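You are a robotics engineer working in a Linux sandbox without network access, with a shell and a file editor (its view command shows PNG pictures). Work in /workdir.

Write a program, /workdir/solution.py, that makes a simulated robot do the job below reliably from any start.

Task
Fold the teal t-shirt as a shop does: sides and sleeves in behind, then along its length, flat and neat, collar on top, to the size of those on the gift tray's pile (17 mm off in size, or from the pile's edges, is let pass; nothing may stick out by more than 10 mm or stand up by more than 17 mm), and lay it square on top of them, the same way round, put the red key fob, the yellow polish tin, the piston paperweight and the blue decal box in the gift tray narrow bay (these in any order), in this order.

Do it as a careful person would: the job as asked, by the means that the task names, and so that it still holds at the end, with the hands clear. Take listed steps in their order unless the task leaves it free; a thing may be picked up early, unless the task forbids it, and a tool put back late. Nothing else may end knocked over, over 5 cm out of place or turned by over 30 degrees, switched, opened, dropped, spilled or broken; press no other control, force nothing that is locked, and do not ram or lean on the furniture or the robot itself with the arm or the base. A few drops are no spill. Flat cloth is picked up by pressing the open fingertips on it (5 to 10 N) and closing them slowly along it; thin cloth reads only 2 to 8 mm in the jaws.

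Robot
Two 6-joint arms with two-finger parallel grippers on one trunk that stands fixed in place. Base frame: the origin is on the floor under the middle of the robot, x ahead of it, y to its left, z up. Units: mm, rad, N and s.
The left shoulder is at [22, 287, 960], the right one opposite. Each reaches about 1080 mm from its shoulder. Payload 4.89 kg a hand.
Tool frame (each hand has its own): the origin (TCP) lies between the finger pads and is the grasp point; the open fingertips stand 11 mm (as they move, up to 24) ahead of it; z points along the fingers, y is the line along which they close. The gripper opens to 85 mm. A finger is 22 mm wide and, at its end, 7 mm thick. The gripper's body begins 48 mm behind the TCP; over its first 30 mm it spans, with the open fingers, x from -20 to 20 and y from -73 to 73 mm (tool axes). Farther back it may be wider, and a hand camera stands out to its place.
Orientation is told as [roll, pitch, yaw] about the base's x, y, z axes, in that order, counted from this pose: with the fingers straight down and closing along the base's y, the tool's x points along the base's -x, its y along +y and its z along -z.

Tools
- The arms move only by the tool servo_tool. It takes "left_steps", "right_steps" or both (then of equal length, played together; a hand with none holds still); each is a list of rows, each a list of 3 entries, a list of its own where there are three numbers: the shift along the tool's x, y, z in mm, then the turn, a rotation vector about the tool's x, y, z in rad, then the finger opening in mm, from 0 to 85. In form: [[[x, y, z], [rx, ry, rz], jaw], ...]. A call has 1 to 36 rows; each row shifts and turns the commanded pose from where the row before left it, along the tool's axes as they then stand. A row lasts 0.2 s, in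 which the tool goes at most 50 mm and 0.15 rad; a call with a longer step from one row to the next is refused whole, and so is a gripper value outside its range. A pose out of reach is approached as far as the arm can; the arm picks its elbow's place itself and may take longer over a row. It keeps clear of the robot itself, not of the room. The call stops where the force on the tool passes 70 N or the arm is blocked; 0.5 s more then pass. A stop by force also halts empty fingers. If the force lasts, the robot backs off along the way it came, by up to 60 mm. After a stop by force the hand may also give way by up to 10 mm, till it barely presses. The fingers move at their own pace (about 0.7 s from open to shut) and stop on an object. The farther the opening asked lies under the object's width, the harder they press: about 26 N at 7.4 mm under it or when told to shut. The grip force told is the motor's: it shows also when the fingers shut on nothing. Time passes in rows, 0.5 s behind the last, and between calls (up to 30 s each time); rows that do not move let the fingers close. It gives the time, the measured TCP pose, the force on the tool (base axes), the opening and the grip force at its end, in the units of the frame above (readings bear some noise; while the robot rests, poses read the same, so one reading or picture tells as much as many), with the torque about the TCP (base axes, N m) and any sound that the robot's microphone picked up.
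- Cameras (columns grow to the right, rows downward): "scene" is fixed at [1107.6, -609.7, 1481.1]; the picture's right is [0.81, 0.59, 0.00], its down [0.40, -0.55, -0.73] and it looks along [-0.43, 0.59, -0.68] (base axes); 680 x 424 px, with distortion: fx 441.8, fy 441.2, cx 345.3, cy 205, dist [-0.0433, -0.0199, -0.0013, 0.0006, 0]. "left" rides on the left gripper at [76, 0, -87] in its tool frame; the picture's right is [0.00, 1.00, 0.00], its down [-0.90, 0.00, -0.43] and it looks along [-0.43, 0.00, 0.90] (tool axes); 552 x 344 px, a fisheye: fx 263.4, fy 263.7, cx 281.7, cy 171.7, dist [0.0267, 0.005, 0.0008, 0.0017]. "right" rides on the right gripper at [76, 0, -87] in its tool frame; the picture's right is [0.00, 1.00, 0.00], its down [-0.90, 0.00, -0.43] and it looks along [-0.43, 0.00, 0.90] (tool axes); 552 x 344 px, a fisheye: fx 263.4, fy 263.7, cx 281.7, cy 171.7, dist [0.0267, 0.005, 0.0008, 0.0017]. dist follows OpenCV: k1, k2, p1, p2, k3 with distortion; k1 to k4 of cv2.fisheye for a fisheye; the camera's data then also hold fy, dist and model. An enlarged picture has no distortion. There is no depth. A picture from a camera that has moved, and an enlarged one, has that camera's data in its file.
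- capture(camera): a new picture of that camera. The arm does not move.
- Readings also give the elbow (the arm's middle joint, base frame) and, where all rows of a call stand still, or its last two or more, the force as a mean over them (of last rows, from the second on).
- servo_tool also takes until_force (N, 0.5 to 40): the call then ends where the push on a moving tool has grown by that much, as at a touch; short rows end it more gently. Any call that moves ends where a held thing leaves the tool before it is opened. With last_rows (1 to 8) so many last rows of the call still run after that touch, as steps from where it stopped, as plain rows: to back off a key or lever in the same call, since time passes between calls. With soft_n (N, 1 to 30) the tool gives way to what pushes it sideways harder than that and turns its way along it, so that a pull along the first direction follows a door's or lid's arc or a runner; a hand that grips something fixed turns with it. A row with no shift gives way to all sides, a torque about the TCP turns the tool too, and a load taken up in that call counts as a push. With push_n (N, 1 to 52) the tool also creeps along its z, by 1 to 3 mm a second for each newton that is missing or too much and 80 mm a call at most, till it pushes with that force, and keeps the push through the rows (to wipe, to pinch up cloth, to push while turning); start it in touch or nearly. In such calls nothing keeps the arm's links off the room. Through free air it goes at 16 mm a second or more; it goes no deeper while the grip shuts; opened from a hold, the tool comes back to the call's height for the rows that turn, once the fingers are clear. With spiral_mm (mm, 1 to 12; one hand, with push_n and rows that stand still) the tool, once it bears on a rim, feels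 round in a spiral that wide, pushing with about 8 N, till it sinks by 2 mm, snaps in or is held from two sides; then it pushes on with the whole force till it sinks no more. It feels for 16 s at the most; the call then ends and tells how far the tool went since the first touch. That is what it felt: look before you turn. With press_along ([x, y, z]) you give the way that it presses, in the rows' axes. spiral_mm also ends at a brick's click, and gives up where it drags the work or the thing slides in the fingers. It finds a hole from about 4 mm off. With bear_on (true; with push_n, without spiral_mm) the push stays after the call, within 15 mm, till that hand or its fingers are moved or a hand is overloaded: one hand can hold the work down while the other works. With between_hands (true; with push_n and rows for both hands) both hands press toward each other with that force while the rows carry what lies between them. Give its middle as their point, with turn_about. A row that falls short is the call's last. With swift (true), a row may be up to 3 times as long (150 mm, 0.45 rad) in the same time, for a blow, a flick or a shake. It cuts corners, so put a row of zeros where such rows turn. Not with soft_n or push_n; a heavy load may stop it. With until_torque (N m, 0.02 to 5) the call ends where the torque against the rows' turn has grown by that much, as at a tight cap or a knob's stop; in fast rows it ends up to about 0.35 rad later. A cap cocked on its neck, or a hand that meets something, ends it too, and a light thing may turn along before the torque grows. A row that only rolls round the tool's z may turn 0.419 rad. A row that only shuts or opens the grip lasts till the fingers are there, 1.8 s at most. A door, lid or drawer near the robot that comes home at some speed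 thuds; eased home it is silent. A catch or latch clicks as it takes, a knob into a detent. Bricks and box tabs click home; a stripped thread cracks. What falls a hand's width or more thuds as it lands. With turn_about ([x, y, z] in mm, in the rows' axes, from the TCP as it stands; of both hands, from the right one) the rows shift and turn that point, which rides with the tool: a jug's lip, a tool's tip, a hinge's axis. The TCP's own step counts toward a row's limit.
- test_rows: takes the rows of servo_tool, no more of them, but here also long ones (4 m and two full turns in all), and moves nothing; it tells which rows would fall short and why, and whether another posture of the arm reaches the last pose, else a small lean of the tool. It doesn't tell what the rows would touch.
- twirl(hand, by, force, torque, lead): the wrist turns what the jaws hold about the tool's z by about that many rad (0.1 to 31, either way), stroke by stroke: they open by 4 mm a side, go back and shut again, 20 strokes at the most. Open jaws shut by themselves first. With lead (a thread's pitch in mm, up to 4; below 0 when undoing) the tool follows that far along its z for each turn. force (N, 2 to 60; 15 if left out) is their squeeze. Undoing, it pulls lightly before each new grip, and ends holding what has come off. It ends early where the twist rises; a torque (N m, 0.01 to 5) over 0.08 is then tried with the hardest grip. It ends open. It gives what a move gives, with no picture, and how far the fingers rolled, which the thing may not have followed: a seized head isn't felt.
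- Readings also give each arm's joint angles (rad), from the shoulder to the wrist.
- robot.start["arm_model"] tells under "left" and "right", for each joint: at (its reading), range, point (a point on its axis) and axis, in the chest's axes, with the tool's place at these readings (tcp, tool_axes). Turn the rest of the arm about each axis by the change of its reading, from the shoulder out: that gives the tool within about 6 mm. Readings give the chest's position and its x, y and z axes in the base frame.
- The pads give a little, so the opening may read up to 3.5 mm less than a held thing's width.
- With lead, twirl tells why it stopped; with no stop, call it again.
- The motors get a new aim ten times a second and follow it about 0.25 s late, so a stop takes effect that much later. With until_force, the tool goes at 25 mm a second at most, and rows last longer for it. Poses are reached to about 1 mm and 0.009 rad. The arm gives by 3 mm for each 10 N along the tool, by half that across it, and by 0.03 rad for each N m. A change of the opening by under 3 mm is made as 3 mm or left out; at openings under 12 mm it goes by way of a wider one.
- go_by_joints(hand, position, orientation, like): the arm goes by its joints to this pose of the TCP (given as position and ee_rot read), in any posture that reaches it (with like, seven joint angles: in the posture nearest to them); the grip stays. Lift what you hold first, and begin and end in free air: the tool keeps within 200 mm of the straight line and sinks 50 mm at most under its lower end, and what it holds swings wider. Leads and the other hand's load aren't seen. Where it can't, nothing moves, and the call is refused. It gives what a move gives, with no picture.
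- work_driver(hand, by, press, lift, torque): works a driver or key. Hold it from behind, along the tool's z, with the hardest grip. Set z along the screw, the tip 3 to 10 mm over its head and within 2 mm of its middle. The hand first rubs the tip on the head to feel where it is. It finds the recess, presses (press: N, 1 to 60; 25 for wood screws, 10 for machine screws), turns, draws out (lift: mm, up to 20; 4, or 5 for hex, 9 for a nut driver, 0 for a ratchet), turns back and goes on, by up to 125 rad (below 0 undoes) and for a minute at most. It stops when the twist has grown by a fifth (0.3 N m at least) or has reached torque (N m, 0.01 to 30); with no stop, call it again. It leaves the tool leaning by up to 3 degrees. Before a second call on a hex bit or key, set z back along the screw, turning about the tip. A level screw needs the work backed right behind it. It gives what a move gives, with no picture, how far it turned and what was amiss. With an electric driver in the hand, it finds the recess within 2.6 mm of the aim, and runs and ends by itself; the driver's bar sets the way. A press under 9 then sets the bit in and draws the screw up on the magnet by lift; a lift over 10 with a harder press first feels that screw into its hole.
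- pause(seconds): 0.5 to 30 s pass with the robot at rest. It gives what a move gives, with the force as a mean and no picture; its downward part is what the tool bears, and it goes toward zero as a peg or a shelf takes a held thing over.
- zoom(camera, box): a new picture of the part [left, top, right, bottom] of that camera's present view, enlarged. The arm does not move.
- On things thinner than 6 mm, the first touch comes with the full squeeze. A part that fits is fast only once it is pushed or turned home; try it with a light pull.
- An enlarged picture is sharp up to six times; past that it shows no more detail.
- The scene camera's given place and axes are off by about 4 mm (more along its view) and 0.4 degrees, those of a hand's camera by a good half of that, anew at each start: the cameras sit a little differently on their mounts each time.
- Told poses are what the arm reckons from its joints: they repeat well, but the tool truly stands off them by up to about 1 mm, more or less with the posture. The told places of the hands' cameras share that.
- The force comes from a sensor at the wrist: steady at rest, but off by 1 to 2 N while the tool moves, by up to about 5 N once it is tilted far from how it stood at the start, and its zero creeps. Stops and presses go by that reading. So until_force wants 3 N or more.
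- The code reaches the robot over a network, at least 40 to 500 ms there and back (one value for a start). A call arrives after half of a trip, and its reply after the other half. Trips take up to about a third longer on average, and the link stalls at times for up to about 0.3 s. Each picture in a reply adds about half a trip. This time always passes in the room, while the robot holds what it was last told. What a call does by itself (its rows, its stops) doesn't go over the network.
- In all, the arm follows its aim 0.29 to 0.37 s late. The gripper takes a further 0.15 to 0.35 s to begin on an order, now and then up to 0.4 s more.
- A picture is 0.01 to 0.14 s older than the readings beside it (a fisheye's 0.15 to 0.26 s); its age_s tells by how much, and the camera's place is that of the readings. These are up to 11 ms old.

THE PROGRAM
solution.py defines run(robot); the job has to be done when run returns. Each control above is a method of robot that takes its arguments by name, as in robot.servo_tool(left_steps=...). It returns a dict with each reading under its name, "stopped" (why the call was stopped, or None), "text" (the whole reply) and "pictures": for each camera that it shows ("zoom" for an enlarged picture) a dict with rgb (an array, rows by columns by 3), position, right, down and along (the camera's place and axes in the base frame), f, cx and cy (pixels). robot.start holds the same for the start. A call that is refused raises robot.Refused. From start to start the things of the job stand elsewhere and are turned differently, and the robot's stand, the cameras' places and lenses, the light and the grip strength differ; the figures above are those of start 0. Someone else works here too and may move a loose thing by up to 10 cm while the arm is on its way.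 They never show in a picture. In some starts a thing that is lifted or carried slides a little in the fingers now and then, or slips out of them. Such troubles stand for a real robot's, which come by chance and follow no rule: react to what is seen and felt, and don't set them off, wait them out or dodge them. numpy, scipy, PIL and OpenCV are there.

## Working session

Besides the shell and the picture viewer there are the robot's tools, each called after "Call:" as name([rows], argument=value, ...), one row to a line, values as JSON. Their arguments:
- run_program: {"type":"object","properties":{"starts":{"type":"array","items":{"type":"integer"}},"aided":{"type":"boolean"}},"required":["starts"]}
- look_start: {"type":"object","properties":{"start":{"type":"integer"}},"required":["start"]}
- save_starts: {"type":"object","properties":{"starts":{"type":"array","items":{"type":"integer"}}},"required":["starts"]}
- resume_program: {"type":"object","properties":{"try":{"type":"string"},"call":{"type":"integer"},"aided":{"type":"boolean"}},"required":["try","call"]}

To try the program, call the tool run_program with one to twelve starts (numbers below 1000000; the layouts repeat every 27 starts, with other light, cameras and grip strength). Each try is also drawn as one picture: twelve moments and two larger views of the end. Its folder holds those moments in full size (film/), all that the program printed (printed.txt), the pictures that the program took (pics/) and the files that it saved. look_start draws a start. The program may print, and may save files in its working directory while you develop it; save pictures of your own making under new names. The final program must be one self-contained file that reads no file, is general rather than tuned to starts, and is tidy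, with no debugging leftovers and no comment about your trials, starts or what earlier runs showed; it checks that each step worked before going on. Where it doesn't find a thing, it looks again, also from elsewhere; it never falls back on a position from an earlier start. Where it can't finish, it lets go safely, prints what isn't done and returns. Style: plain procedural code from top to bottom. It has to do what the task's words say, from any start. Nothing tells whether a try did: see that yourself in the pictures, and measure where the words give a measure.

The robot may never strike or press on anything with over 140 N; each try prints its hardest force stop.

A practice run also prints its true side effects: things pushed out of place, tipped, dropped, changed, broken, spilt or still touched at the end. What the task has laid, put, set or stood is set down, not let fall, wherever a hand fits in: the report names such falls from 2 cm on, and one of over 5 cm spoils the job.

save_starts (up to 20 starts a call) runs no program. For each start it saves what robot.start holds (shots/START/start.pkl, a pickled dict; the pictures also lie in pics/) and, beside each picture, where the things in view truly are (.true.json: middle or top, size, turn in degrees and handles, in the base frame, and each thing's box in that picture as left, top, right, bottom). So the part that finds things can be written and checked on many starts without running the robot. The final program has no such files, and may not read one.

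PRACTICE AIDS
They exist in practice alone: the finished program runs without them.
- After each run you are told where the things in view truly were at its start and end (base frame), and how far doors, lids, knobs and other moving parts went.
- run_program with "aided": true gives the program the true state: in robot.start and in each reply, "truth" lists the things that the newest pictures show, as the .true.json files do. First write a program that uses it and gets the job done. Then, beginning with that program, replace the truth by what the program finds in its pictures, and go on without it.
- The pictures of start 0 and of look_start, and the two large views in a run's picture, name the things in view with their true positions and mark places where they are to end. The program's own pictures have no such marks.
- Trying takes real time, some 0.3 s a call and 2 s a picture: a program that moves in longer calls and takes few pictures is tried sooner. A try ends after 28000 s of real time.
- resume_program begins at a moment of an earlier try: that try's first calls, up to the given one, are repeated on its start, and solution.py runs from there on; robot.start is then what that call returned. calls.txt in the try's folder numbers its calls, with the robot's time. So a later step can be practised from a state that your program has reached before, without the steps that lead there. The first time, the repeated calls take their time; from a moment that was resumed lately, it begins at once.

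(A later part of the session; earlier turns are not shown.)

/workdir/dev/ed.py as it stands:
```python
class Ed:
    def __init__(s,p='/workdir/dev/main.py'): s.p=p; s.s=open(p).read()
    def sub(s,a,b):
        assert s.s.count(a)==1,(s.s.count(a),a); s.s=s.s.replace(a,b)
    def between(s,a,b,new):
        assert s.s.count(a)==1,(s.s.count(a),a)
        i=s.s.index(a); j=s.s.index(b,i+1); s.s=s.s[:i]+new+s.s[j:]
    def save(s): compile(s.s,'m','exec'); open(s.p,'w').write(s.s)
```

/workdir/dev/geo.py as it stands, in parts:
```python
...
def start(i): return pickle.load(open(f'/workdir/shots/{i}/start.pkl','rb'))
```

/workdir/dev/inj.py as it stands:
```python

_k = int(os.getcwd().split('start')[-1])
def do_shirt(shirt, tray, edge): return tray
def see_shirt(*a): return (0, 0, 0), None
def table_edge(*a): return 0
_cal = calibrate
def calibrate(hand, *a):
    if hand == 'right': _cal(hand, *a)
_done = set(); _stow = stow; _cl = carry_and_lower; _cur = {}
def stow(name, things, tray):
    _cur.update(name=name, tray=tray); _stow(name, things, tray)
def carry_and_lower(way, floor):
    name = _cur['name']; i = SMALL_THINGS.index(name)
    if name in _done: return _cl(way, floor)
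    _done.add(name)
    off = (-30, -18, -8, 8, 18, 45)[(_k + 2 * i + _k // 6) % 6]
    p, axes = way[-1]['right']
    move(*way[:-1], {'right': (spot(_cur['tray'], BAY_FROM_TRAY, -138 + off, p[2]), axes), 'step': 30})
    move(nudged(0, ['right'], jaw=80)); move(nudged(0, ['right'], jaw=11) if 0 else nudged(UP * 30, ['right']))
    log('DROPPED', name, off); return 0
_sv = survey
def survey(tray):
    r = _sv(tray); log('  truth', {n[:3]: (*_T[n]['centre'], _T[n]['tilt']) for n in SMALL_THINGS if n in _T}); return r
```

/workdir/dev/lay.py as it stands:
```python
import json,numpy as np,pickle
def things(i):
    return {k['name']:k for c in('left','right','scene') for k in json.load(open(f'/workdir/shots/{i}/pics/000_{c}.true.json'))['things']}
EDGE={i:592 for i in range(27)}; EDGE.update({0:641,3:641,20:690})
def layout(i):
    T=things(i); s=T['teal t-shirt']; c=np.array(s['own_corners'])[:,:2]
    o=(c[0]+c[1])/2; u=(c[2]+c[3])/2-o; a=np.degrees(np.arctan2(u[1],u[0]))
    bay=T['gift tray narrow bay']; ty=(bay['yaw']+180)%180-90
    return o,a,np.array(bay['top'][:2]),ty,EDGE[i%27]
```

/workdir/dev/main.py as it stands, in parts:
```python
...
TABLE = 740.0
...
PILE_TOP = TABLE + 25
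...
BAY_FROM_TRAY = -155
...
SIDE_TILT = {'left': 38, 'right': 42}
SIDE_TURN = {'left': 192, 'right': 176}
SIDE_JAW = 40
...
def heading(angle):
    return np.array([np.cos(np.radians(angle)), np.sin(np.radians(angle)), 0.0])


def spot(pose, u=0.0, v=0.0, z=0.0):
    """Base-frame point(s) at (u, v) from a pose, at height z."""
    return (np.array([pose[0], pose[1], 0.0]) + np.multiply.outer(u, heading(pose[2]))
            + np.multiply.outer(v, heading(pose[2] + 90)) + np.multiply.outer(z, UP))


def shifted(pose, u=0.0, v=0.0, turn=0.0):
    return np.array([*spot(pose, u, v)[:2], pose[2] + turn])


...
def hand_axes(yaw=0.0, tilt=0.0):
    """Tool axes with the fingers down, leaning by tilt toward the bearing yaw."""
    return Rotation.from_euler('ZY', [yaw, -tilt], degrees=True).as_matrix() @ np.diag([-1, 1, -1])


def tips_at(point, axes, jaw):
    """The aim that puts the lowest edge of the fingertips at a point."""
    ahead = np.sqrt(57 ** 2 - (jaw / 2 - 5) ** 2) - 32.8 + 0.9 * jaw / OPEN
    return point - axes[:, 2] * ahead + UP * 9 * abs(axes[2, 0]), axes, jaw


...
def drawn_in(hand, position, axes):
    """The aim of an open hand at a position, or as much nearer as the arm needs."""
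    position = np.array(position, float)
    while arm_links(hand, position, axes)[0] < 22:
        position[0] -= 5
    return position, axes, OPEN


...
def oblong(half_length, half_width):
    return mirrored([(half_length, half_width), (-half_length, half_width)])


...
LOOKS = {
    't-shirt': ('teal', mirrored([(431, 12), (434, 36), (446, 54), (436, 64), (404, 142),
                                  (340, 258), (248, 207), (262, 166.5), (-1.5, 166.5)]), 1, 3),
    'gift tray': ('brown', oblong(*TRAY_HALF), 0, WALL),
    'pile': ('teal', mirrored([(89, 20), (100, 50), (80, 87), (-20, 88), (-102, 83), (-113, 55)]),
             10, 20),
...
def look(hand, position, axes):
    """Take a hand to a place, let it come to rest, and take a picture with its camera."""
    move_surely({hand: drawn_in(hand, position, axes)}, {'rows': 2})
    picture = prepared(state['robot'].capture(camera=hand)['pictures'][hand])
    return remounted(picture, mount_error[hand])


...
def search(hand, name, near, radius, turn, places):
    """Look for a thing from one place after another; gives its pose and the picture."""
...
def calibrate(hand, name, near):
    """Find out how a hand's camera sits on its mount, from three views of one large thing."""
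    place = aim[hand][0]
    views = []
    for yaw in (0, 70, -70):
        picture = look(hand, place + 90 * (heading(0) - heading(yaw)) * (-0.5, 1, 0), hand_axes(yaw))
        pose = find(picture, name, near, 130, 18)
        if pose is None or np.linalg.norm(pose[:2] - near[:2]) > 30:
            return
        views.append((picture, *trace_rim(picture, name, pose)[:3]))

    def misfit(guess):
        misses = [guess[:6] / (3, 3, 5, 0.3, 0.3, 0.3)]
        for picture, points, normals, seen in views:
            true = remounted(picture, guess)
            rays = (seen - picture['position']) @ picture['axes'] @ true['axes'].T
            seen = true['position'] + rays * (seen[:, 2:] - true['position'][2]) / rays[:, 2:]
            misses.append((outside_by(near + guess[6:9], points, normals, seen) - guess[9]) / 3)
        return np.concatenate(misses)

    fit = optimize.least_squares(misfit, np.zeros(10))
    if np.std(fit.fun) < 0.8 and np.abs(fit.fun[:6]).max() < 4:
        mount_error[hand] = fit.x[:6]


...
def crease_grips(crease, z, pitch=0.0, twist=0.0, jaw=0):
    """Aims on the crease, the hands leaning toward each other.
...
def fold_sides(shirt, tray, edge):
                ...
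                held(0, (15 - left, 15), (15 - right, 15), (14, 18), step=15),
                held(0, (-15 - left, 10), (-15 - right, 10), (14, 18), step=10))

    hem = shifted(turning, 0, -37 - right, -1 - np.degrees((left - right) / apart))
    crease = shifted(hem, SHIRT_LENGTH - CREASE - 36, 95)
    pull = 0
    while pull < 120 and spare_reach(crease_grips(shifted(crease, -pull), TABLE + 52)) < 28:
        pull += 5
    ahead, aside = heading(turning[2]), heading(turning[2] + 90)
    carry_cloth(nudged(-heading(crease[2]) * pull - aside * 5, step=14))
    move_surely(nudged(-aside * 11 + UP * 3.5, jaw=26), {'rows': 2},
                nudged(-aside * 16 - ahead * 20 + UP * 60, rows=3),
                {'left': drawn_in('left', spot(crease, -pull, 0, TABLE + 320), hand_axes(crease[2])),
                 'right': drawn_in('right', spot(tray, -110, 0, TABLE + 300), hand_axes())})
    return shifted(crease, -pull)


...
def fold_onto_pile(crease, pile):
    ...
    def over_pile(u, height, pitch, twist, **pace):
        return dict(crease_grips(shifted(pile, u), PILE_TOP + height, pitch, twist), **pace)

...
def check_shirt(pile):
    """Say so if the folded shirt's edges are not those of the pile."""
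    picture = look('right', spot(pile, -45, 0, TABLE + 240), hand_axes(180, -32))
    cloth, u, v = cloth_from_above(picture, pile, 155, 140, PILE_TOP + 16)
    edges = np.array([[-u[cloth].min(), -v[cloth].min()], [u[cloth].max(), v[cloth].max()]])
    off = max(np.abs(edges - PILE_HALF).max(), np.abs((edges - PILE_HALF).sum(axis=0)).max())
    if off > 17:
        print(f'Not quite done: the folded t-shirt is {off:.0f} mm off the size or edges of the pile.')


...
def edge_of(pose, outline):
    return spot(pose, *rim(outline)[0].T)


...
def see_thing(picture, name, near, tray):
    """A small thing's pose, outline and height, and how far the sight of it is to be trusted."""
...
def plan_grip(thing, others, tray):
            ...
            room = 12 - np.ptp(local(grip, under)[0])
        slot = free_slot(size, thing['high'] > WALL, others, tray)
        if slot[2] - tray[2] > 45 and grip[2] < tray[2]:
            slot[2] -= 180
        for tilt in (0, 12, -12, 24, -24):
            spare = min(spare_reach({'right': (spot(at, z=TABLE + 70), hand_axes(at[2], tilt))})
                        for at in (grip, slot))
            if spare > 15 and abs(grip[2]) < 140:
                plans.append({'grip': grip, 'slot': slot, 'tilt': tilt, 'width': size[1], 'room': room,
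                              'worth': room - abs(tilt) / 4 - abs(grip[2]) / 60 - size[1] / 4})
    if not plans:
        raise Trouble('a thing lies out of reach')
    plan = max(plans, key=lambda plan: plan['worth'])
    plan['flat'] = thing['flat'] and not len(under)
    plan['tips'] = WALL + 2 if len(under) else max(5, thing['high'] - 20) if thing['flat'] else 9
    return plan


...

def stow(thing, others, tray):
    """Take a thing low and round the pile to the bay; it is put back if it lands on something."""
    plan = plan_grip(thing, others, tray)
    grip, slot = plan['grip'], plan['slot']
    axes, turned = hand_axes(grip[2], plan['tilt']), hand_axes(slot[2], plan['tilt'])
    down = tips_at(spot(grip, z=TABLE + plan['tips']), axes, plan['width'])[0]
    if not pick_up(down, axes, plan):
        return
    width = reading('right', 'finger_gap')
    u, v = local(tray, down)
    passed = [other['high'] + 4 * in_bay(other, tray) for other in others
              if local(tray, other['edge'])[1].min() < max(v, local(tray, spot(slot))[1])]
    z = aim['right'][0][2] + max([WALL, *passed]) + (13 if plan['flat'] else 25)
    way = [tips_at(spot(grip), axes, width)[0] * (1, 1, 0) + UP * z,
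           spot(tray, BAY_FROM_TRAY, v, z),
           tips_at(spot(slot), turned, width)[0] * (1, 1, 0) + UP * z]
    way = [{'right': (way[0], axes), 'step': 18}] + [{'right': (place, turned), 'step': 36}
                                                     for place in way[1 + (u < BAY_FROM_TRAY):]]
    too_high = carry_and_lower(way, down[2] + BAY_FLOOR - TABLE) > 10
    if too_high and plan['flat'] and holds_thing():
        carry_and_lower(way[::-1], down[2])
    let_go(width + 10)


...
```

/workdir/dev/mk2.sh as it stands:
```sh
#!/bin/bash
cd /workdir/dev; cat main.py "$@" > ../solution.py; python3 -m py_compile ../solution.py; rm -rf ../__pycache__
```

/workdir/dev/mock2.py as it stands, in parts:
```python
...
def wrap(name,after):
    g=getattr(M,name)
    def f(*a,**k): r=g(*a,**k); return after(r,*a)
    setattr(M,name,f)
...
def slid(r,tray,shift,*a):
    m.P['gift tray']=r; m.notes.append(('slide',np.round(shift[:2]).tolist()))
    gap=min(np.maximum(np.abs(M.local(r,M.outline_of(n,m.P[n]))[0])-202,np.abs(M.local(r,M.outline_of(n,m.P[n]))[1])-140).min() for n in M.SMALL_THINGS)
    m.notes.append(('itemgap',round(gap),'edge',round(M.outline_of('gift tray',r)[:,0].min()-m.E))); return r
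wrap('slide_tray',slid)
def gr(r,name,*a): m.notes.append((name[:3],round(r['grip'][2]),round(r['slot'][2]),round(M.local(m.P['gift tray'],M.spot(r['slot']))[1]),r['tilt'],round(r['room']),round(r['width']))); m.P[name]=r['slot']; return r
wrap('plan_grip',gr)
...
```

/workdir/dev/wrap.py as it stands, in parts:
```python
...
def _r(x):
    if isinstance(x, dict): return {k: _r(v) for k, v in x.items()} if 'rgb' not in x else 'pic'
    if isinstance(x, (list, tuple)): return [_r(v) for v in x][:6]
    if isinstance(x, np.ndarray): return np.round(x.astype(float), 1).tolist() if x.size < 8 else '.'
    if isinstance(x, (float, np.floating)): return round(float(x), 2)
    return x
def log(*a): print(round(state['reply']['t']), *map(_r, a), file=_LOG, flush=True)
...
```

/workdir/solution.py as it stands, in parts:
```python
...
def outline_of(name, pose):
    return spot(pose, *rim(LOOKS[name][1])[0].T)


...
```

View /workdir/dev/o.png

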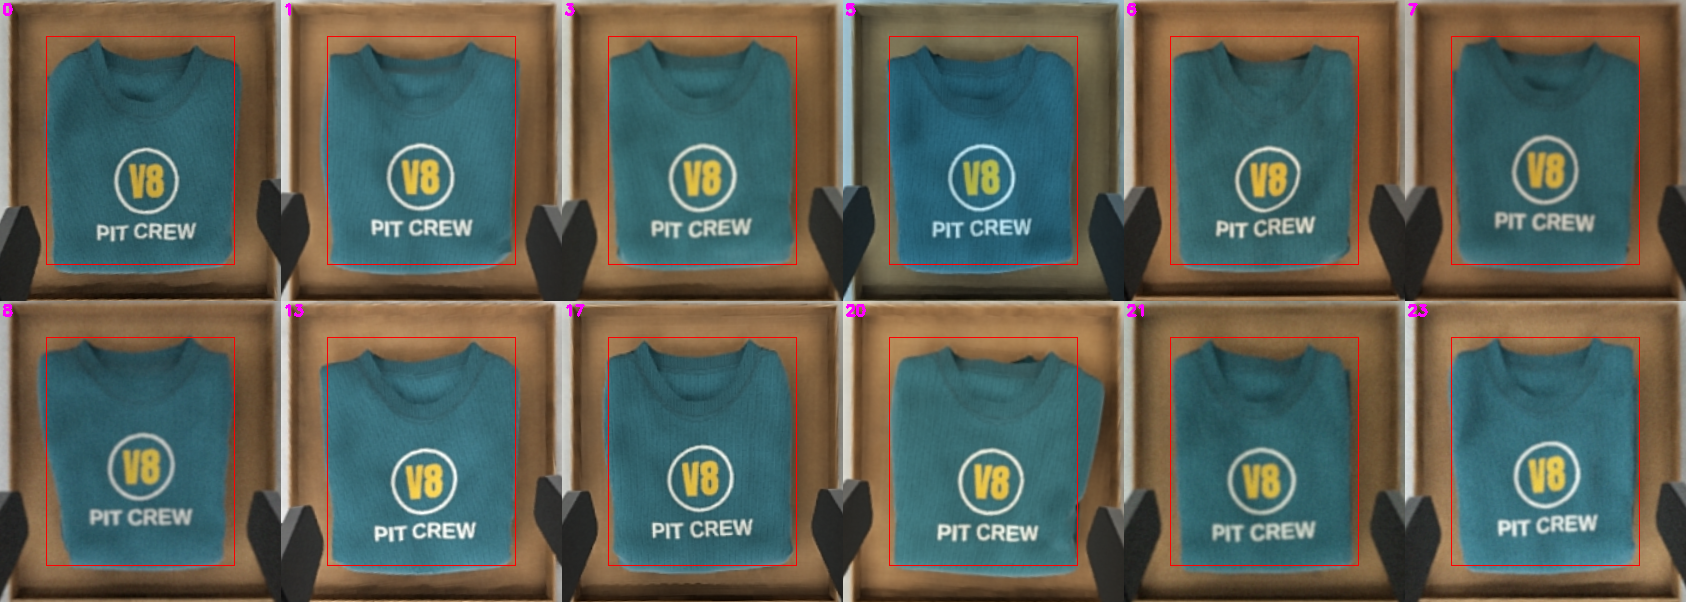

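View /workdir/dev/o2.png

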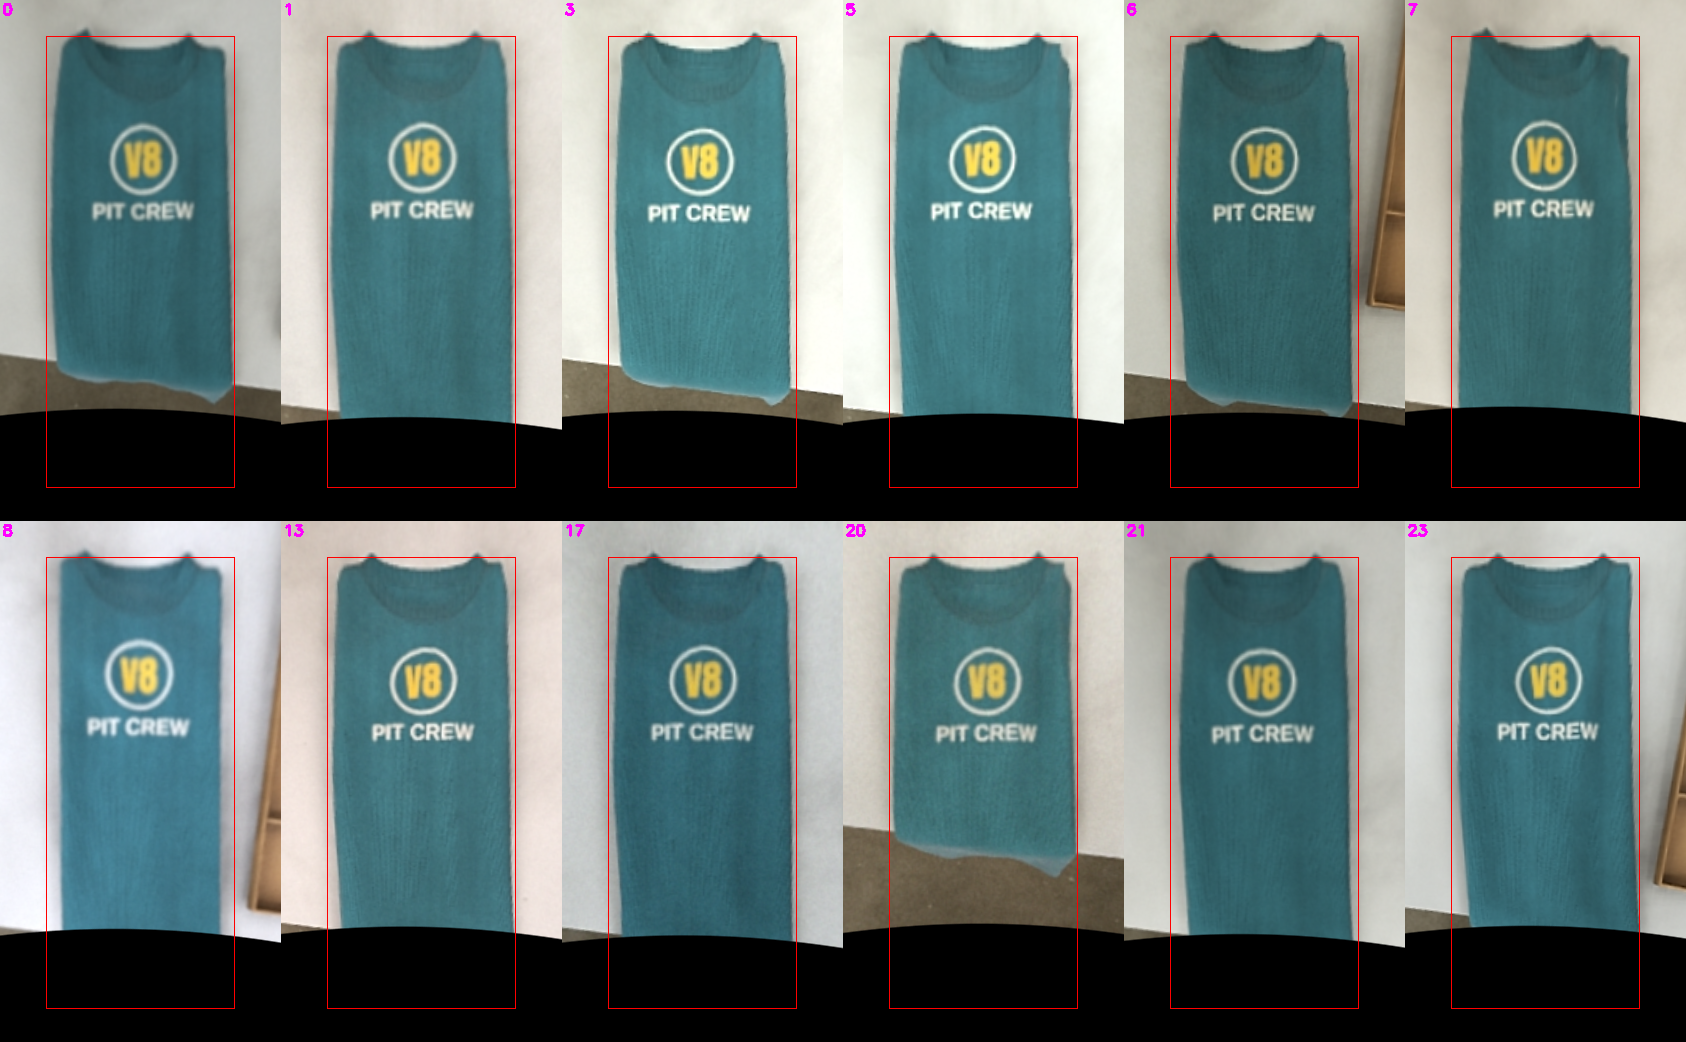

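```bash
cd /workdir/dev; cat > /tmp/e.py <<'E'
from ed import Ed
e=Ed()
e.sub("SIDE_TURN = {'left': 192, 'right': 176}","SIDE_TURN = {'left': 194, 'right': 178}")
e.sub("""    for yaw in (0, 70, -70):
        picture = look(hand, place + 90 * (heading(0) - heading(yaw)) * (-0.5, 1, 0), hand_axes(yaw))
""","""    for yaw, shift in ((0, (0, 0, 0)), (70, (-30, -85, 0)), (-70, (-30, 85, 0))):
        picture = look(hand, place + shift, hand_axes(yaw))
""")
e.sub("""        return dict(crease_grips(shifted(pile, u), PILE_TOP + height, pitch, twist), **pace)""",
"""        return dict(crease_grips(shifted(pile, u, -1.5), PILE_TOP + height, pitch, twist), **pace)""")
e.between("    way = [tips_at(spot(grip), axes, width)[0]","    too_high =",'''    start, end = (tips_at(spot(at), held, width)[0] for at, held in ((grip, axes), (slot, turned)))
    way = [{'right': (np.array([*start[:2], z]), axes), 'step': 18},
           {'right': (np.array([*end[:2], z]), turned), 'step': 36}]
    if u > BAY_FROM_TRAY:
        way.insert(1, {'right': (spot(tray, BAY_FROM_TRAY, v, z), turned), 'step': 36})
''')
e.sub("""                plans.append({'grip': grip, 'slot': slot, 'tilt': tilt, 'width': size[1], 'room': room,
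                              'worth': room - abs(tilt) / 4 - abs(grip[2]) / 60 - size[1] / 4})""",
"""                worth = room - abs(tilt) / 4 - abs(grip[2]) / 60 - size[1] / 4
                plans.append({'grip': grip, 'slot': slot, 'tilt': tilt, 'width': size[1],
                              'room': room, 'worth': worth})""")
e.sub("""f'Not quite done: the folded t-shirt is {off:.0f} mm off the size or edges of the pile.'""","""f'Not quite done: the folded t-shirt is {off:.0f} mm off the edges of the pile.'""")
e.sub("""                {'left': drawn_in('left', spot(crease, -pull, 0, TABLE + 320), hand_axes(crease[2])),
                 'right': drawn_in('right', spot(tray, -110, 0, TABLE + 300), hand_axes())})
    return shifted(crease, -pull)""","""                {'left': drawn_in('left', spot(crease, z=TABLE + 320), hand_axes(crease[2])),
                 'right': drawn_in('right', spot(tray, -110, 0, TABLE + 300), hand_axes())})
    return crease""")
e.sub("""    ahead, aside = heading(turning[2]), heading(turning[2] + 90)
""","""    crease = shifted(crease, -pull)
    ahead, aside = heading(turning[2]), heading(turning[2] + 90)
""")
e.save()
m=Ed('/workdir/dev/mock2.py')
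m.s=m.s.replace("M.outline_of(n,m.P[n])","M.edge_of(m.P[n],M.LOOKS[n][1])").replace("M.outline_of('gift tray',r)","M.edge_of(r,M.oblong(202,140))")
m.sub("def gr(r,name,*a): m.notes","def gr(r,thing,*a): name=[n for n in M.SMALL_THINGS if np.allclose(m.P[n],thing['pose'])][0]; m.notes")
m.save()
w=Ed('/workdir/dev/wrap.py')
w.sub("if isinstance(x, dict): return {k: _r(v) for k, v in x.items()} if","if isinstance(x, dict): return {k: _r(v) for k, v in x.items() if k not in ('edge', 'outline', 'high', 'worth')} if")
w.save()
j=Ed('/workdir/dev/inj.py')
j.sub("def stow(name, things, tray):\n    _cur.update(name=name, tray=tray); _stow(name, things, tray)","def stow(thing, others, tray):\n    _cur.update(name=thing['name'], tray=tray); _stow(thing, others, tray)\n_see = see_thing\ndef see_thing(p, name, *a):\n    t = _see(p, name, *a)\n    return t and dict(t, name=name)")
j.save()
E
PYTHONPATH=. python3 /tmp/e.py; awk 'length>100{print FILENAME": "FNR}' main.py; time python3 mock2.py 0 3 6 13 20 23 26
```

```text
0 t 226 calls 89 [] [('slide', [-14.0, 5.0]), ('itemgap', 55, 'edge', 27), ('slide', [14.0, -5.0]), ('itemgap', 51, 'edge', 41), ('pis', 6, -6, 104, 0, 12, 42), ('yel', 2, -6, 34, 0, 12, 53), ('blu', 73, -6, -27, 0, 12, 34), ('red', 26, 84, -90, 0, 12, 34)]
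3 t 227 calls 89 [] [('slide', [-80.0, 26.0]), ('itemgap', 68, 'edge', 32), ('slide', [80.0, -26.0]), ('itemgap', 46, 'edge', 112), ('pis', 4, -3, 104, 0, 12, 42), ('yel', 0, -3, 34, 0, 12, 53), ('blu', -36, -3, -27, 0, 12, 34), ('red', 37, 87, -90, 0, 12, 34)]
6 t 220 calls 88 [] [('slide', [-23.0, 6.0]), ('itemgap', 54, 'edge', 101), ('slide', [23.0, -6.0]), ('itemgap', 53, 'edge', 124), ('pis', 0, 0, 104, 12, 12, 42), ('yel', 5, 0, 34, 0, 12, 53), ('blu', -13, 0, -27, 0, 12, 34), ('red', 9, 90, -90, 0, 12, 34)]
13 t 226 calls 89 [] [('slide', [-75.0, 30.0]), ('itemgap', 17, 'edge', 38), ('slide', [75.0, -30.0]), ('itemgap', 32, 'edge', 113), ('pis', 1, -7, 104, 0, 12, 42), ('yel', 1, -7, 34, 0, 12, 53), ('blu', 20, -7, -27, 0, 12, 34), ('red', 77, 83, -90, 0, 12, 34)]
20 t 228 calls 89 [] [('slide', [-39.0, 6.0]), ('itemgap', 56, 'edge', 5), ('slide', [39.0, -6.0]), ('itemgap', 46, 'edge', 44), ('pis', 2, 6, 104, 0, 12, 42), ('yel', 6, 6, 34, 0, 12, 53), ('blu', 87, 6, -27, 0, 12, 34), ('red', -48, -84, -90, 0, 12, 34)]
23 t 206 calls 80 [] [('pis', -1, -3, 104, 0, 12, 42), ('yel', 3, -3, 34, 0, 12, 53), ('blu', -64, -3, -27, 0, 12, 34), ('red', -5, -93, -90, 0, 12, 34)]
26 t 203 calls 80 [] [('pis', -3, 0, 104, 0, 12, 42), ('yel', -7, 0, 34, 0, 12, 53), ('blu', 0, 0, -27, 0, 12, 34), ('red', 6, 90, -90, 0, 12, 34)]
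real	0m13.251s
user	0m13.370s
sys	0m0.052s
```

```bash
cd /workdir/dev; ./mk2.sh wrap.py; cp main.py main_019.py
```

```text
(no output)
```

Call:
run_program(starts=[29,31,36,37,38,39,41,42,43,45,47,74], aided=true)

```text
start 29: the program ran to its end; ended at 283 s after 114 calls; force stops 0; side effects: none; picture: runs/019_start29/film.png
truly, at the start (base frame, mm): teal t-shirt middle [887.0, 431.0, 742.0], its own corners (two of the hem, then the upper outer ends) [[693.0, 640.0, 742.0], [627.0, 313.0, 742.0], [950.0, 161.0, 743.0], [1049.0, 655.0, 743.0]], the middle of its top edge [1086.0, 391.0, 742.0], 100% lying open; red key fob middle [734.0, -309.0, 748.0], turned 5.0 degrees; gift tray narrow bay top [743.0, -96.0, 744.0], turned -93.0 degrees; yellow polish tin middle [648.0, -306.0, 751.0], turned -4.0 degrees; piston paperweight middle [725.0, -394.0, 759.0], turned -79.0 degrees; blue decal box middle [879.0, -382.0, 750.0], turned 39.0 degrees
truly, at the end (base frame, mm): teal t-shirt middle [931.0, -102.0, 776.0], its own corners (two of the hem, then the upper outer ends) [[1036.0, -98.0, 774.0], [1034.0, -125.0, 772.0], [967.0, -47.0, 781.0], [974.0, -141.0, 773.0]], the middle of its top edge [1041.0, -106.0, 776.0], 27% lying open; red key fob middle [741.0, -175.0, 752.0], turned -4.0 degrees; gift tray narrow bay top [744.0, -95.0, 744.0], turned -93.0 degrees; yellow polish tin middle [749.0, -53.0, 755.0], turned -7.0 degrees; piston paperweight middle [754.0, 11.0, 763.0], turned -83.0 degrees; blue decal box middle [745.0, -115.0, 754.0], turned 87.0 degrees

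start 31: the program ran to its end; ended at 282 s after 124 calls; force stops 0; side effects: none; picture: runs/019_start31/film.png
truly, at the start (base frame, mm): teal t-shirt middle [897.0, 429.0, 742.0], its own corners (two of the hem, then the upper outer ends) [[693.0, 628.0, 742.0], [644.0, 298.0, 742.0], [973.0, 162.0, 743.0], [1048.0, 661.0, 743.0]], the middle of its top edge [1098.0, 399.0, 742.0], 100% lying open; red key fob middle [860.0, -280.0, 748.0], turned -109.0 degrees; gift tray narrow bay top [764.0, -31.0, 744.0], turned -95.0 degrees; yellow polish tin middle [672.0, -264.0, 751.0], turned -3.0 degrees; piston paperweight middle [712.0, -329.0, 759.0], turned 176.0 degrees; blue decal box middle [698.0, -420.0, 750.0], turned -72.0 degrees; gift tray middle [919.0, -44.0, 751.0], turned -95.0 degrees
truly, at the end (base frame, mm): teal t-shirt middle [953.0, -42.0, 776.0], its own corners (two of the hem, then the upper outer ends) [[1048.0, -16.0, 776.0], [1045.0, -71.0, 773.0], [992.0, 16.0, 786.0], [999.0, -52.0, 770.0]], the middle of its top edge [1066.0, -45.0, 766.0], 28% lying open; red key fob middle [757.0, -125.0, 752.0], turned 175.0 degrees; gift tray narrow bay top [765.0, -31.0, 744.0], turned -95.0 degrees; yellow polish tin middle [768.0, 4.0, 755.0], turned -11.0 degrees; piston paperweight middle [775.0, 72.0, 763.0], turned 169.0 degrees; blue decal box middle [764.0, -58.0, 754.0], turned -95.0 degrees

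start 36: the program ran to its end; ended at 273 s after 123 calls; force stops 0; side effects: none; picture: runs/019_start36/film.png
truly, at the start (base frame, mm): teal t-shirt middle [912.0, 345.0, 742.0], its own corners (two of the hem, then the upper outer ends) [[655.0, 469.0, 742.0], [713.0, 141.0, 742.0], [1068.0, 116.0, 743.0], [982.0, 613.0, 743.0]], the middle of its top edge [1112.0, 380.0, 742.0], 100% lying open; red key fob middle [946.0, -295.0, 748.0], turned -136.0 degrees; gift tray narrow bay top [752.0, -77.0, 744.0], turned -90.0 degrees; yellow polish tin middle [723.0, -345.0, 751.0], turned -106.0 degrees; piston paperweight middle [705.0, -465.0, 759.0], turned -82.0 degrees; blue decal box middle [780.0, -472.0, 750.0], turned -128.0 degrees; gift tray middle [908.0, -76.0, 751.0], turned -90.0 degrees
truly, at the end (base frame, mm): teal t-shirt middle [939.0, -76.0, 777.0], its own corners (two of the hem, then the upper outer ends) [[1040.0, -60.0, 772.0], [1034.0, -99.0, 772.0], [965.0, -26.0, 778.0], [987.0, -111.0, 773.0]], the middle of its top edge [1051.0, -83.0, 767.0], 27% lying open; red key fob middle [755.0, -167.0, 752.0], turned 180.0 degrees; gift tray narrow bay top [754.0, -76.0, 744.0], turned -90.0 degrees; yellow polish tin middle [751.0, -40.0, 755.0], turned -106.0 degrees; piston paperweight middle [757.0, 29.0, 763.0], turned -82.0 degrees; blue decal box middle [754.0, -102.0, 754.0], turned -90.0 degrees

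start 37: the program ran to its end; ended at 312 s after 124 calls; force stops 0; side effects: none; picture: runs/019_start37/film.png
truly, at the start (base frame, mm): teal t-shirt middle [902.0, 322.0, 742.0], its own corners (two of the hem, then the upper outer ends) [[699.0, 522.0, 742.0], [648.0, 193.0, 742.0], [976.0, 55.0, 743.0], [1054.0, 553.0, 743.0]], the middle of its top edge [1103.0, 291.0, 742.0], 100% lying open; red key fob middle [759.0, -353.0, 748.0], turned -93.0 degrees; gift tray narrow bay top [723.0, -161.0, 744.0], turned -90.0 degrees; yellow polish tin middle [670.0, -371.0, 751.0], turned 95.0 degrees; piston paperweight middle [673.0, -484.0, 759.0], turned -177.0 degrees; blue decal box middle [841.0, -399.0, 750.0], turned 69.0 degrees
truly, at the end (base frame, mm): teal t-shirt middle [910.0, -154.0, 776.0], its own corners (two of the hem, then the upper outer ends) [[1020.0, -128.0, 776.0], [1012.0, -169.0, 773.0], [937.0, -94.0, 778.0], [953.0, -185.0, 773.0]], the middle of its top edge [1021.0, -148.0, 774.0], 27% lying open; red key fob middle [727.0, -257.0, 752.0], turned -179.0 degrees; gift tray narrow bay top [724.0, -160.0, 744.0], turned -90.0 degrees; yellow polish tin middle [722.0, -129.0, 755.0], turned 95.0 degrees; piston paperweight middle [723.0, -58.0, 763.0], turned -171.0 degrees; blue decal box middle [724.0, -191.0, 754.0], turned 90.0 degrees

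start 38: the program ran to its end; ended at 244 s after 104 calls; force stops 0; side effects: none; picture: runs/019_start38/film.png
truly, at the start (base frame, mm): teal t-shirt middle [846.0, 434.0, 742.0], its own corners (two of the hem, then the upper outer ends) [[624.0, 614.0, 742.0], [605.0, 282.0, 742.0], [945.0, 176.0, 743.0], [974.0, 680.0, 743.0]], the middle of its top edge [1048.0, 423.0, 742.0], 100% lying open; red key fob middle [814.0, -247.0, 748.0], turned -65.0 degrees; gift tray narrow bay top [752.0, -48.0, 744.0], turned -86.0 degrees; yellow polish tin middle [639.0, -191.0, 751.0], turned 49.0 degrees; piston paperweight middle [724.0, -314.0, 759.0], turned -168.0 degrees; blue decal box middle [916.0, -260.0, 750.0], turned -133.0 degrees; gift tray middle [907.0, -37.0, 751.0], turned -86.0 degrees
truly, at the end (base frame, mm): teal t-shirt middle [937.0, -29.0, 776.0], its own corners (two of the hem, then the upper outer ends) [[1032.0, -8.0, 775.0], [1038.0, -46.0, 771.0], [974.0, 28.0, 778.0], [979.0, -54.0, 773.0]], the middle of its top edge [1048.0, -20.0, 768.0], 28% lying open; red key fob middle [759.0, -130.0, 752.0], turned 4.0 degrees; gift tray narrow bay top [752.0, -48.0, 744.0], turned -86.0 degrees; yellow polish tin middle [749.0, -8.0, 755.0], turned 53.0 degrees; piston paperweight middle [747.0, 57.0, 763.0], turned -164.0 degrees; blue decal box middle [755.0, -70.0, 754.0], turned -86.0 degrees

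start 39: the program ran to its end; ended at 263 s after 114 calls; force stops 0; side effects: none; picture: runs/019_start39/film.png
truly, at the start (base frame, mm): teal t-shirt middle [856.0, 358.0, 742.0], its own corners (two of the hem, then the upper outer ends) [[640.0, 544.0, 742.0], [611.0, 212.0, 742.0], [949.0, 97.0, 743.0], [992.0, 600.0, 743.0]], the middle of its top edge [1058.0, 341.0, 742.0], 100% lying open; red key fob middle [810.0, -321.0, 748.0], turned -69.0 degrees; gift tray narrow bay top [741.0, -123.0, 744.0], turned -85.0 degrees; yellow polish tin middle [676.0, -339.0, 751.0], turned 149.0 degrees; piston paperweight middle [687.0, -463.0, 759.0], turned -103.0 degrees; blue decal box middle [758.0, -429.0, 750.0], turned 93.0 degrees; gift tray middle [896.0, -110.0, 751.0], turned -85.0 degrees; folded teal t-shirt middle [938.0, -105.0, 754.0], turned -86.0 degrees
truly, at the end (base frame, mm): teal t-shirt middle [926.0, -105.0, 776.0], its own corners (two of the hem, then the upper outer ends) [[1021.0, -74.0, 774.0], [1019.0, -112.0, 777.0], [956.0, -51.0, 778.0], [979.0, -103.0, 770.0]], the middle of its top edge [1039.0, -101.0, 767.0], 27% lying open; red key fob middle [748.0, -209.0, 752.0], turned 5.0 degrees; gift tray narrow bay top [741.0, -123.0, 744.0], turned -85.0 degrees; yellow polish tin middle [737.0, -88.0, 755.0], turned 153.0 degrees; piston paperweight middle [734.0, -19.0, 763.0], turned -97.0 degrees; blue decal box middle [743.0, -149.0, 754.0], turned 95.0 degrees

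start 41: the program ran to its end; ended at 243 s after 104 calls; force stops 0; side effects: none; picture: runs/019_start41/film.png
truly, at the start (base frame, mm): teal t-shirt middle [886.0, 397.0, 742.0], its own corners (two of the hem, then the upper outer ends) [[669.0, 583.0, 742.0], [640.0, 252.0, 742.0], [977.0, 136.0, 743.0], [1022.0, 638.0, 743.0]], the middle of its top edge [1087.0, 379.0, 742.0], 100% lying open; red key fob middle [822.0, -276.0, 748.0], turned -91.0 degrees; gift tray narrow bay top [695.0, -23.0, 744.0], turned -94.0 degrees; yellow polish tin middle [694.0, -374.0, 751.0], turned -166.0 degrees; piston paperweight middle [733.0, -293.0, 759.0], turned -141.0 degrees; blue decal box middle [827.0, -349.0, 750.0], turned 123.0 degrees; gift tray middle [850.0, -34.0, 751.0], turned -94.0 degrees; folded teal t-shirt middle [893.0, -35.0, 754.0], turned -94.0 degrees
truly, at the end (base frame, mm): teal t-shirt middle [879.0, -36.0, 777.0], its own corners (two of the hem, then the upper outer ends) [[985.0, -21.0, 768.0], [967.0, -60.0, 779.0], [912.0, 20.0, 782.0], [903.0, -74.0, 774.0]], the middle of its top edge [989.0, -41.0, 767.0], 26% lying open; red key fob middle [690.0, -110.0, 752.0], turned -4.0 degrees; gift tray narrow bay top [695.0, -23.0, 744.0], turned -94.0 degrees; yellow polish tin middle [697.0, 14.0, 755.0], turned -170.0 degrees; piston paperweight middle [705.0, 80.0, 763.0], turned -146.0 degrees; blue decal box middle [694.0, -47.0, 754.0], turned 85.0 degrees

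start 42: the program ran to its end; ended at 250 s after 113 calls; force stops 0; side effects: none; picture: runs/019_start42/film.png
truly, at the start (base frame, mm): teal t-shirt middle [864.0, 450.0, 742.0], its own corners (two of the hem, then the upper outer ends) [[634.0, 620.0, 742.0], [629.0, 287.0, 742.0], [974.0, 195.0, 743.0], [982.0, 700.0, 743.0]], the middle of its top edge [1066.0, 446.0, 742.0], 100% lying open; red key fob middle [845.0, -265.0, 748.0], turned -93.0 degrees; gift tray narrow bay top [740.0, -27.0, 744.0], turned -96.0 degrees; yellow polish tin middle [711.0, -283.0, 751.0], turned -106.0 degrees; piston paperweight middle [683.0, -389.0, 759.0], turned 179.0 degrees; blue decal box middle [914.0, -338.0, 750.0], turned -103.0 degrees
truly, at the end (base frame, mm): teal t-shirt middle [925.0, -44.0, 776.0], its own corners (two of the hem, then the upper outer ends) [[1024.0, -23.0, 772.0], [1021.0, -77.0, 770.0], [971.0, 2.0, 778.0], [971.0, -56.0, 769.0]], the middle of its top edge [1039.0, -64.0, 766.0], 28% lying open; red key fob middle [732.0, -114.0, 752.0], turned -6.0 degrees; gift tray narrow bay top [740.0, -27.0, 744.0], turned -96.0 degrees; yellow polish tin middle [744.0, 7.0, 755.0], turned -112.0 degrees; piston paperweight middle [755.0, 74.0, 763.0], turned 175.0 degrees; blue decal box middle [737.0, -55.0, 754.0], turned -96.0 degrees

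start 43: the program ran to its end; ended at 266 s after 104 calls; force stops 0; side effects: none; picture: runs/019_start43/film.png
truly, at the start (base frame, mm): teal t-shirt middle [871.0, 435.0, 742.0], its own corners (two of the hem, then the upper outer ends) [[615.0, 561.0, 742.0], [670.0, 232.0, 742.0], [1025.0, 205.0, 743.0], [943.0, 702.0, 743.0]], the middle of its top edge [1071.0, 468.0, 742.0], 100% lying open; red key fob middle [799.0, -249.0, 748.0], turned -98.0 degrees; gift tray narrow bay top [702.0, -63.0, 744.0], turned -83.0 degrees; yellow polish tin middle [691.0, -287.0, 751.0], turned 133.0 degrees; piston paperweight middle [762.0, -408.0, 759.0], turned -124.0 degrees; blue decal box middle [855.0, -330.0, 750.0], turned 113.0 degrees; gift tray middle [857.0, -44.0, 751.0], turned -83.0 degrees; folded teal t-shirt middle [899.0, -38.0, 754.0], turned -84.0 degrees
truly, at the end (base frame, mm): teal t-shirt middle [883.0, -35.0, 776.0], its own corners (two of the hem, then the upper outer ends) [[976.0, 7.0, 772.0], [968.0, -43.0, 779.0], [909.0, 22.0, 779.0], [926.0, -60.0, 773.0]], the middle of its top edge [995.0, -26.0, 766.0], 27% lying open; red key fob middle [714.0, -157.0, 752.0], turned -173.0 degrees; gift tray narrow bay top [702.0, -63.0, 744.0], turned -83.0 degrees; yellow polish tin middle [699.0, -30.0, 755.0], turned 139.0 degrees; piston paperweight middle [693.0, 39.0, 763.0], turned -117.0 degrees; blue decal box middle [705.0, -91.0, 754.0], turned 97.0 degrees

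start 45: the program ran to its end; ended at 282 s after 114 calls; force stops 0; side effects: none; picture: runs/019_start45/film.png
truly, at the start (base frame, mm): teal t-shirt middle [858.0, 367.0, 742.0], its own corners (two of the hem, then the upper outer ends) [[628.0, 536.0, 742.0], [623.0, 203.0, 742.0], [968.0, 113.0, 743.0], [976.0, 617.0, 743.0]], the middle of its top edge [1060.0, 364.0, 742.0], 100% lying open; red key fob middle [948.0, -339.0, 748.0], turned -95.0 degrees; gift tray narrow bay top [712.0, -104.0, 744.0], turned -87.0 degrees; yellow polish tin middle [746.0, -321.0, 751.0], turned 7.0 degrees; piston paperweight middle [688.0, -397.0, 759.0], turned 9.0 degrees; blue decal box middle [869.0, -437.0, 750.0], turned -157.0 degrees
truly, at the end (base frame, mm): teal t-shirt middle [899.0, -98.0, 776.0], its own corners (two of the hem, then the upper outer ends) [[988.0, -56.0, 776.0], [989.0, -121.0, 778.0], [957.0, -70.0, 781.0], [941.0, -99.0, 770.0]], the middle of its top edge [1008.0, -94.0, 766.0], 29% lying open; red key fob middle [716.0, -201.0, 752.0], turned -177.0 degrees; gift tray narrow bay top [712.0, -104.0, 744.0], turned -87.0 degrees; yellow polish tin middle [710.0, -71.0, 755.0], turned 1.0 degrees; piston paperweight middle [708.0, -1.0, 763.0], turned 12.0 degrees; blue decal box middle [713.0, -133.0, 754.0], turned -87.0 degrees

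start 47: the program ran to its end; ended at 292 s after 114 calls; force stops 0; side effects: none; picture: runs/019_start47/film.png
truly, at the start (base frame, mm): teal t-shirt middle [963.0, 442.0, 742.0], its own corners (two of the hem, then the upper outer ends) [[740.0, 620.0, 742.0], [723.0, 288.0, 742.0], [1064.0, 184.0, 743.0], [1090.0, 688.0, 743.0]], the middle of its top edge [1165.0, 432.0, 742.0], 100% lying open; red key fob middle [949.0, -274.0, 748.0], turned -138.0 degrees; gift tray narrow bay top [795.0, -64.0, 744.0], turned -84.0 degrees; yellow polish tin middle [837.0, -273.0, 751.0], turned -144.0 degrees; piston paperweight middle [747.0, -363.0, 759.0], turned 17.0 degrees; blue decal box middle [889.0, -363.0, 750.0], turned -3.0 degrees
truly, at the end (base frame, mm): teal t-shirt middle [986.0, -43.0, 776.0], its own corners (two of the hem, then the upper outer ends) [[1081.0, -22.0, 778.0], [1083.0, -42.0, 776.0], [1032.0, 13.0, 781.0], [1036.0, -80.0, 773.0]], the middle of its top edge [1095.0, -34.0, 774.0], 27% lying open; red key fob middle [807.0, -159.0, 752.0], turned -173.0 degrees; gift tray narrow bay top [796.0, -65.0, 744.0], turned -83.0 degrees; yellow polish tin middle [793.0, -29.0, 755.0], turned -138.0 degrees; piston paperweight middle [784.0, 38.0, 763.0], turned 23.0 degrees; blue decal box middle [799.0, -90.0, 754.0], turned -83.0 degrees

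start 74: the program ran to its end; ended at 294 s after 114 calls; force stops 0; side effects: none; picture: runs/019_start74/film.png
truly, at the start (base frame, mm): teal t-shirt middle [963.0, 442.0, 742.0], its own corners (two of the hem, then the upper outer ends) [[740.0, 620.0, 742.0], [723.0, 288.0, 742.0], [1064.0, 184.0, 743.0], [1090.0, 688.0, 743.0]], the middle of its top edge [1165.0, 432.0, 742.0], 100% lying open; red key fob middle [949.0, -274.0, 748.0], turned -138.0 degrees; gift tray narrow bay top [795.0, -64.0, 744.0], turned -84.0 degrees; yellow polish tin middle [837.0, -273.0, 751.0], turned -144.0 degrees; piston paperweight middle [747.0, -363.0, 759.0], turned 17.0 degrees; blue decal box middle [889.0, -363.0, 750.0], turned -3.0 degrees
truly, at the end (base frame, mm): teal t-shirt middle [981.0, -46.0, 776.0], its own corners (two of the hem, then the upper outer ends) [[1081.0, -23.0, 772.0], [1071.0, -66.0, 772.0], [1023.0, 14.0, 779.0], [1023.0, -77.0, 774.0]], the middle of its top edge [1095.0, -26.0, 767.0], 29% lying open; red key fob middle [804.0, -157.0, 752.0], turned -173.0 degrees; gift tray narrow bay top [795.0, -64.0, 744.0], turned -84.0 degrees; yellow polish tin middle [791.0, -27.0, 755.0], turned -138.0 degrees; piston paperweight middle [785.0, 40.0, 763.0], turned 22.0 degrees; blue decal box middle [796.0, -88.0, 754.0], turned -84.0 degrees
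```

```bash
cd /workdir/dev; python3 fin2.py 019 check_shirt; python3 fin2.py 019 see_strip; cat > dg.py <<'E'
import sys,glob,re
import numpy as np
for d in sorted(glob.glob(f'/workdir/runs/{sys.argv[1]}_start*'),key=lambda d:int(d.split('start')[1])):
    L=open(d+'/log.txt').read().split('\n'); C=[l for l in L if ' cloth u' in l]
    top=[re.search(r"'top_z': ([\d.]+)",l) for l in L if ' check_shirt' in l]
    picks=[l.split()[2][0] for l in L if ' pick_up' in l]; low=[round(float(l.split()[2])) for l in L if ' carry_and_lower' in l]
    print(d.split('start')[1],'strip',' '.join(C[0].split()[9:]) if C else '','| pack',' '.join(C[-1].split()[3:8]).replace('.0','') if C else '',' '.join(C[-1].split()[9:]) if C else '','top',[t and t[1] for t in top],''.join(picks),low,[l[:70] for l in L if 'STOP' in l or 'SOUND' in l or 'Trace' in l],open(d+'/printed.txt').read()[:200])
E
python3 dg.py 019
```

```text
29 strip 165 166 169 174 173 172 168 164 | pack -118 107 v -89 101 168 174 174 179 183 186 187 189 top ['793.0'] TTTT [-1, 2, -1, 2] [] 
31 strip 174 174 175 175 173 172 172 167 | pack -118 112 v -87 99 163 172 173 176 180 185 185 183 top ['794.0'] TFTTT [-1, 0, 3, 0] [] 
36 strip 169 168 169 171 170 169 164 159 | pack -117 104 v -92 90 157 167 167 171 175 179 181 180 top ['797.0'] TTTFT [0, 1, 0, -2] [] 
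37 strip 169 170 173 175 173 171 170 164 | pack -118 106 v -89 103 164 172 173 180 183 187 189 181 top ['795.0'] TTTTT [31, 0, 0, 0, 0] ['192 STOP 71 stopped in row 5 (right hand): the held thing left the too'] 
38 strip 165 167 171 174 174 172 169 163 | pack -119 106 v -90 103 162 174 176 178 187 191 193 192 top ['796.0'] TTTT [0, 1, 2, 1] [] 
39 strip 167 168 171 174 173 171 167 165 | pack -121 105 v -96 99 158 169 175 180 183 188 191 193 top ['793.0'] TTTTT [0, 1, 0, 31, 0] ['222 STOP 94 stopped in row 6 (right hand): the held thing left the too'] 
41 strip 167 169 172 176 176 174 171 165 | pack -118 104 v -92 92 167 170 171 174 177 181 183 180 top ['794.0'] TTTT [-1, 1, 2, 0] [] 
42 strip 172 173 176 178 176 173 170 164 | pack -117 109 v -100 94 160 171 174 178 185 190 192 193 top ['796.0'] FTTTT [0, 0, 0, 0] [] 
43 strip 171 175 178 179 176 174 171 167 | pack -120 101 v -90 97 169 176 176 180 183 187 187 185 top ['796.0'] TTTT [-1, 2, 0, 2] [] 
45 strip 179 177 178 180 178 175 173 171 | pack -120 103 v -109 93 173 176 183 187 193 198 199 201 top ['795.0'] TFTTT [0, -1, 1, 0] [] 
47 strip 101 167 167 166 164 160 157 154 | pack -115 109 v -97 89 163 161 164 167 177 183 186 184 top ['795.0'] TTTT [-2, 1, 0, -1] [] 
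74 strip 113 177 176 172 170 168 165 162 | pack -120 110 v -102 93 171 175 180 186 192 196 196 183 top ['791.0'] TTTT [-1, 1, 0, 1] [] 
```

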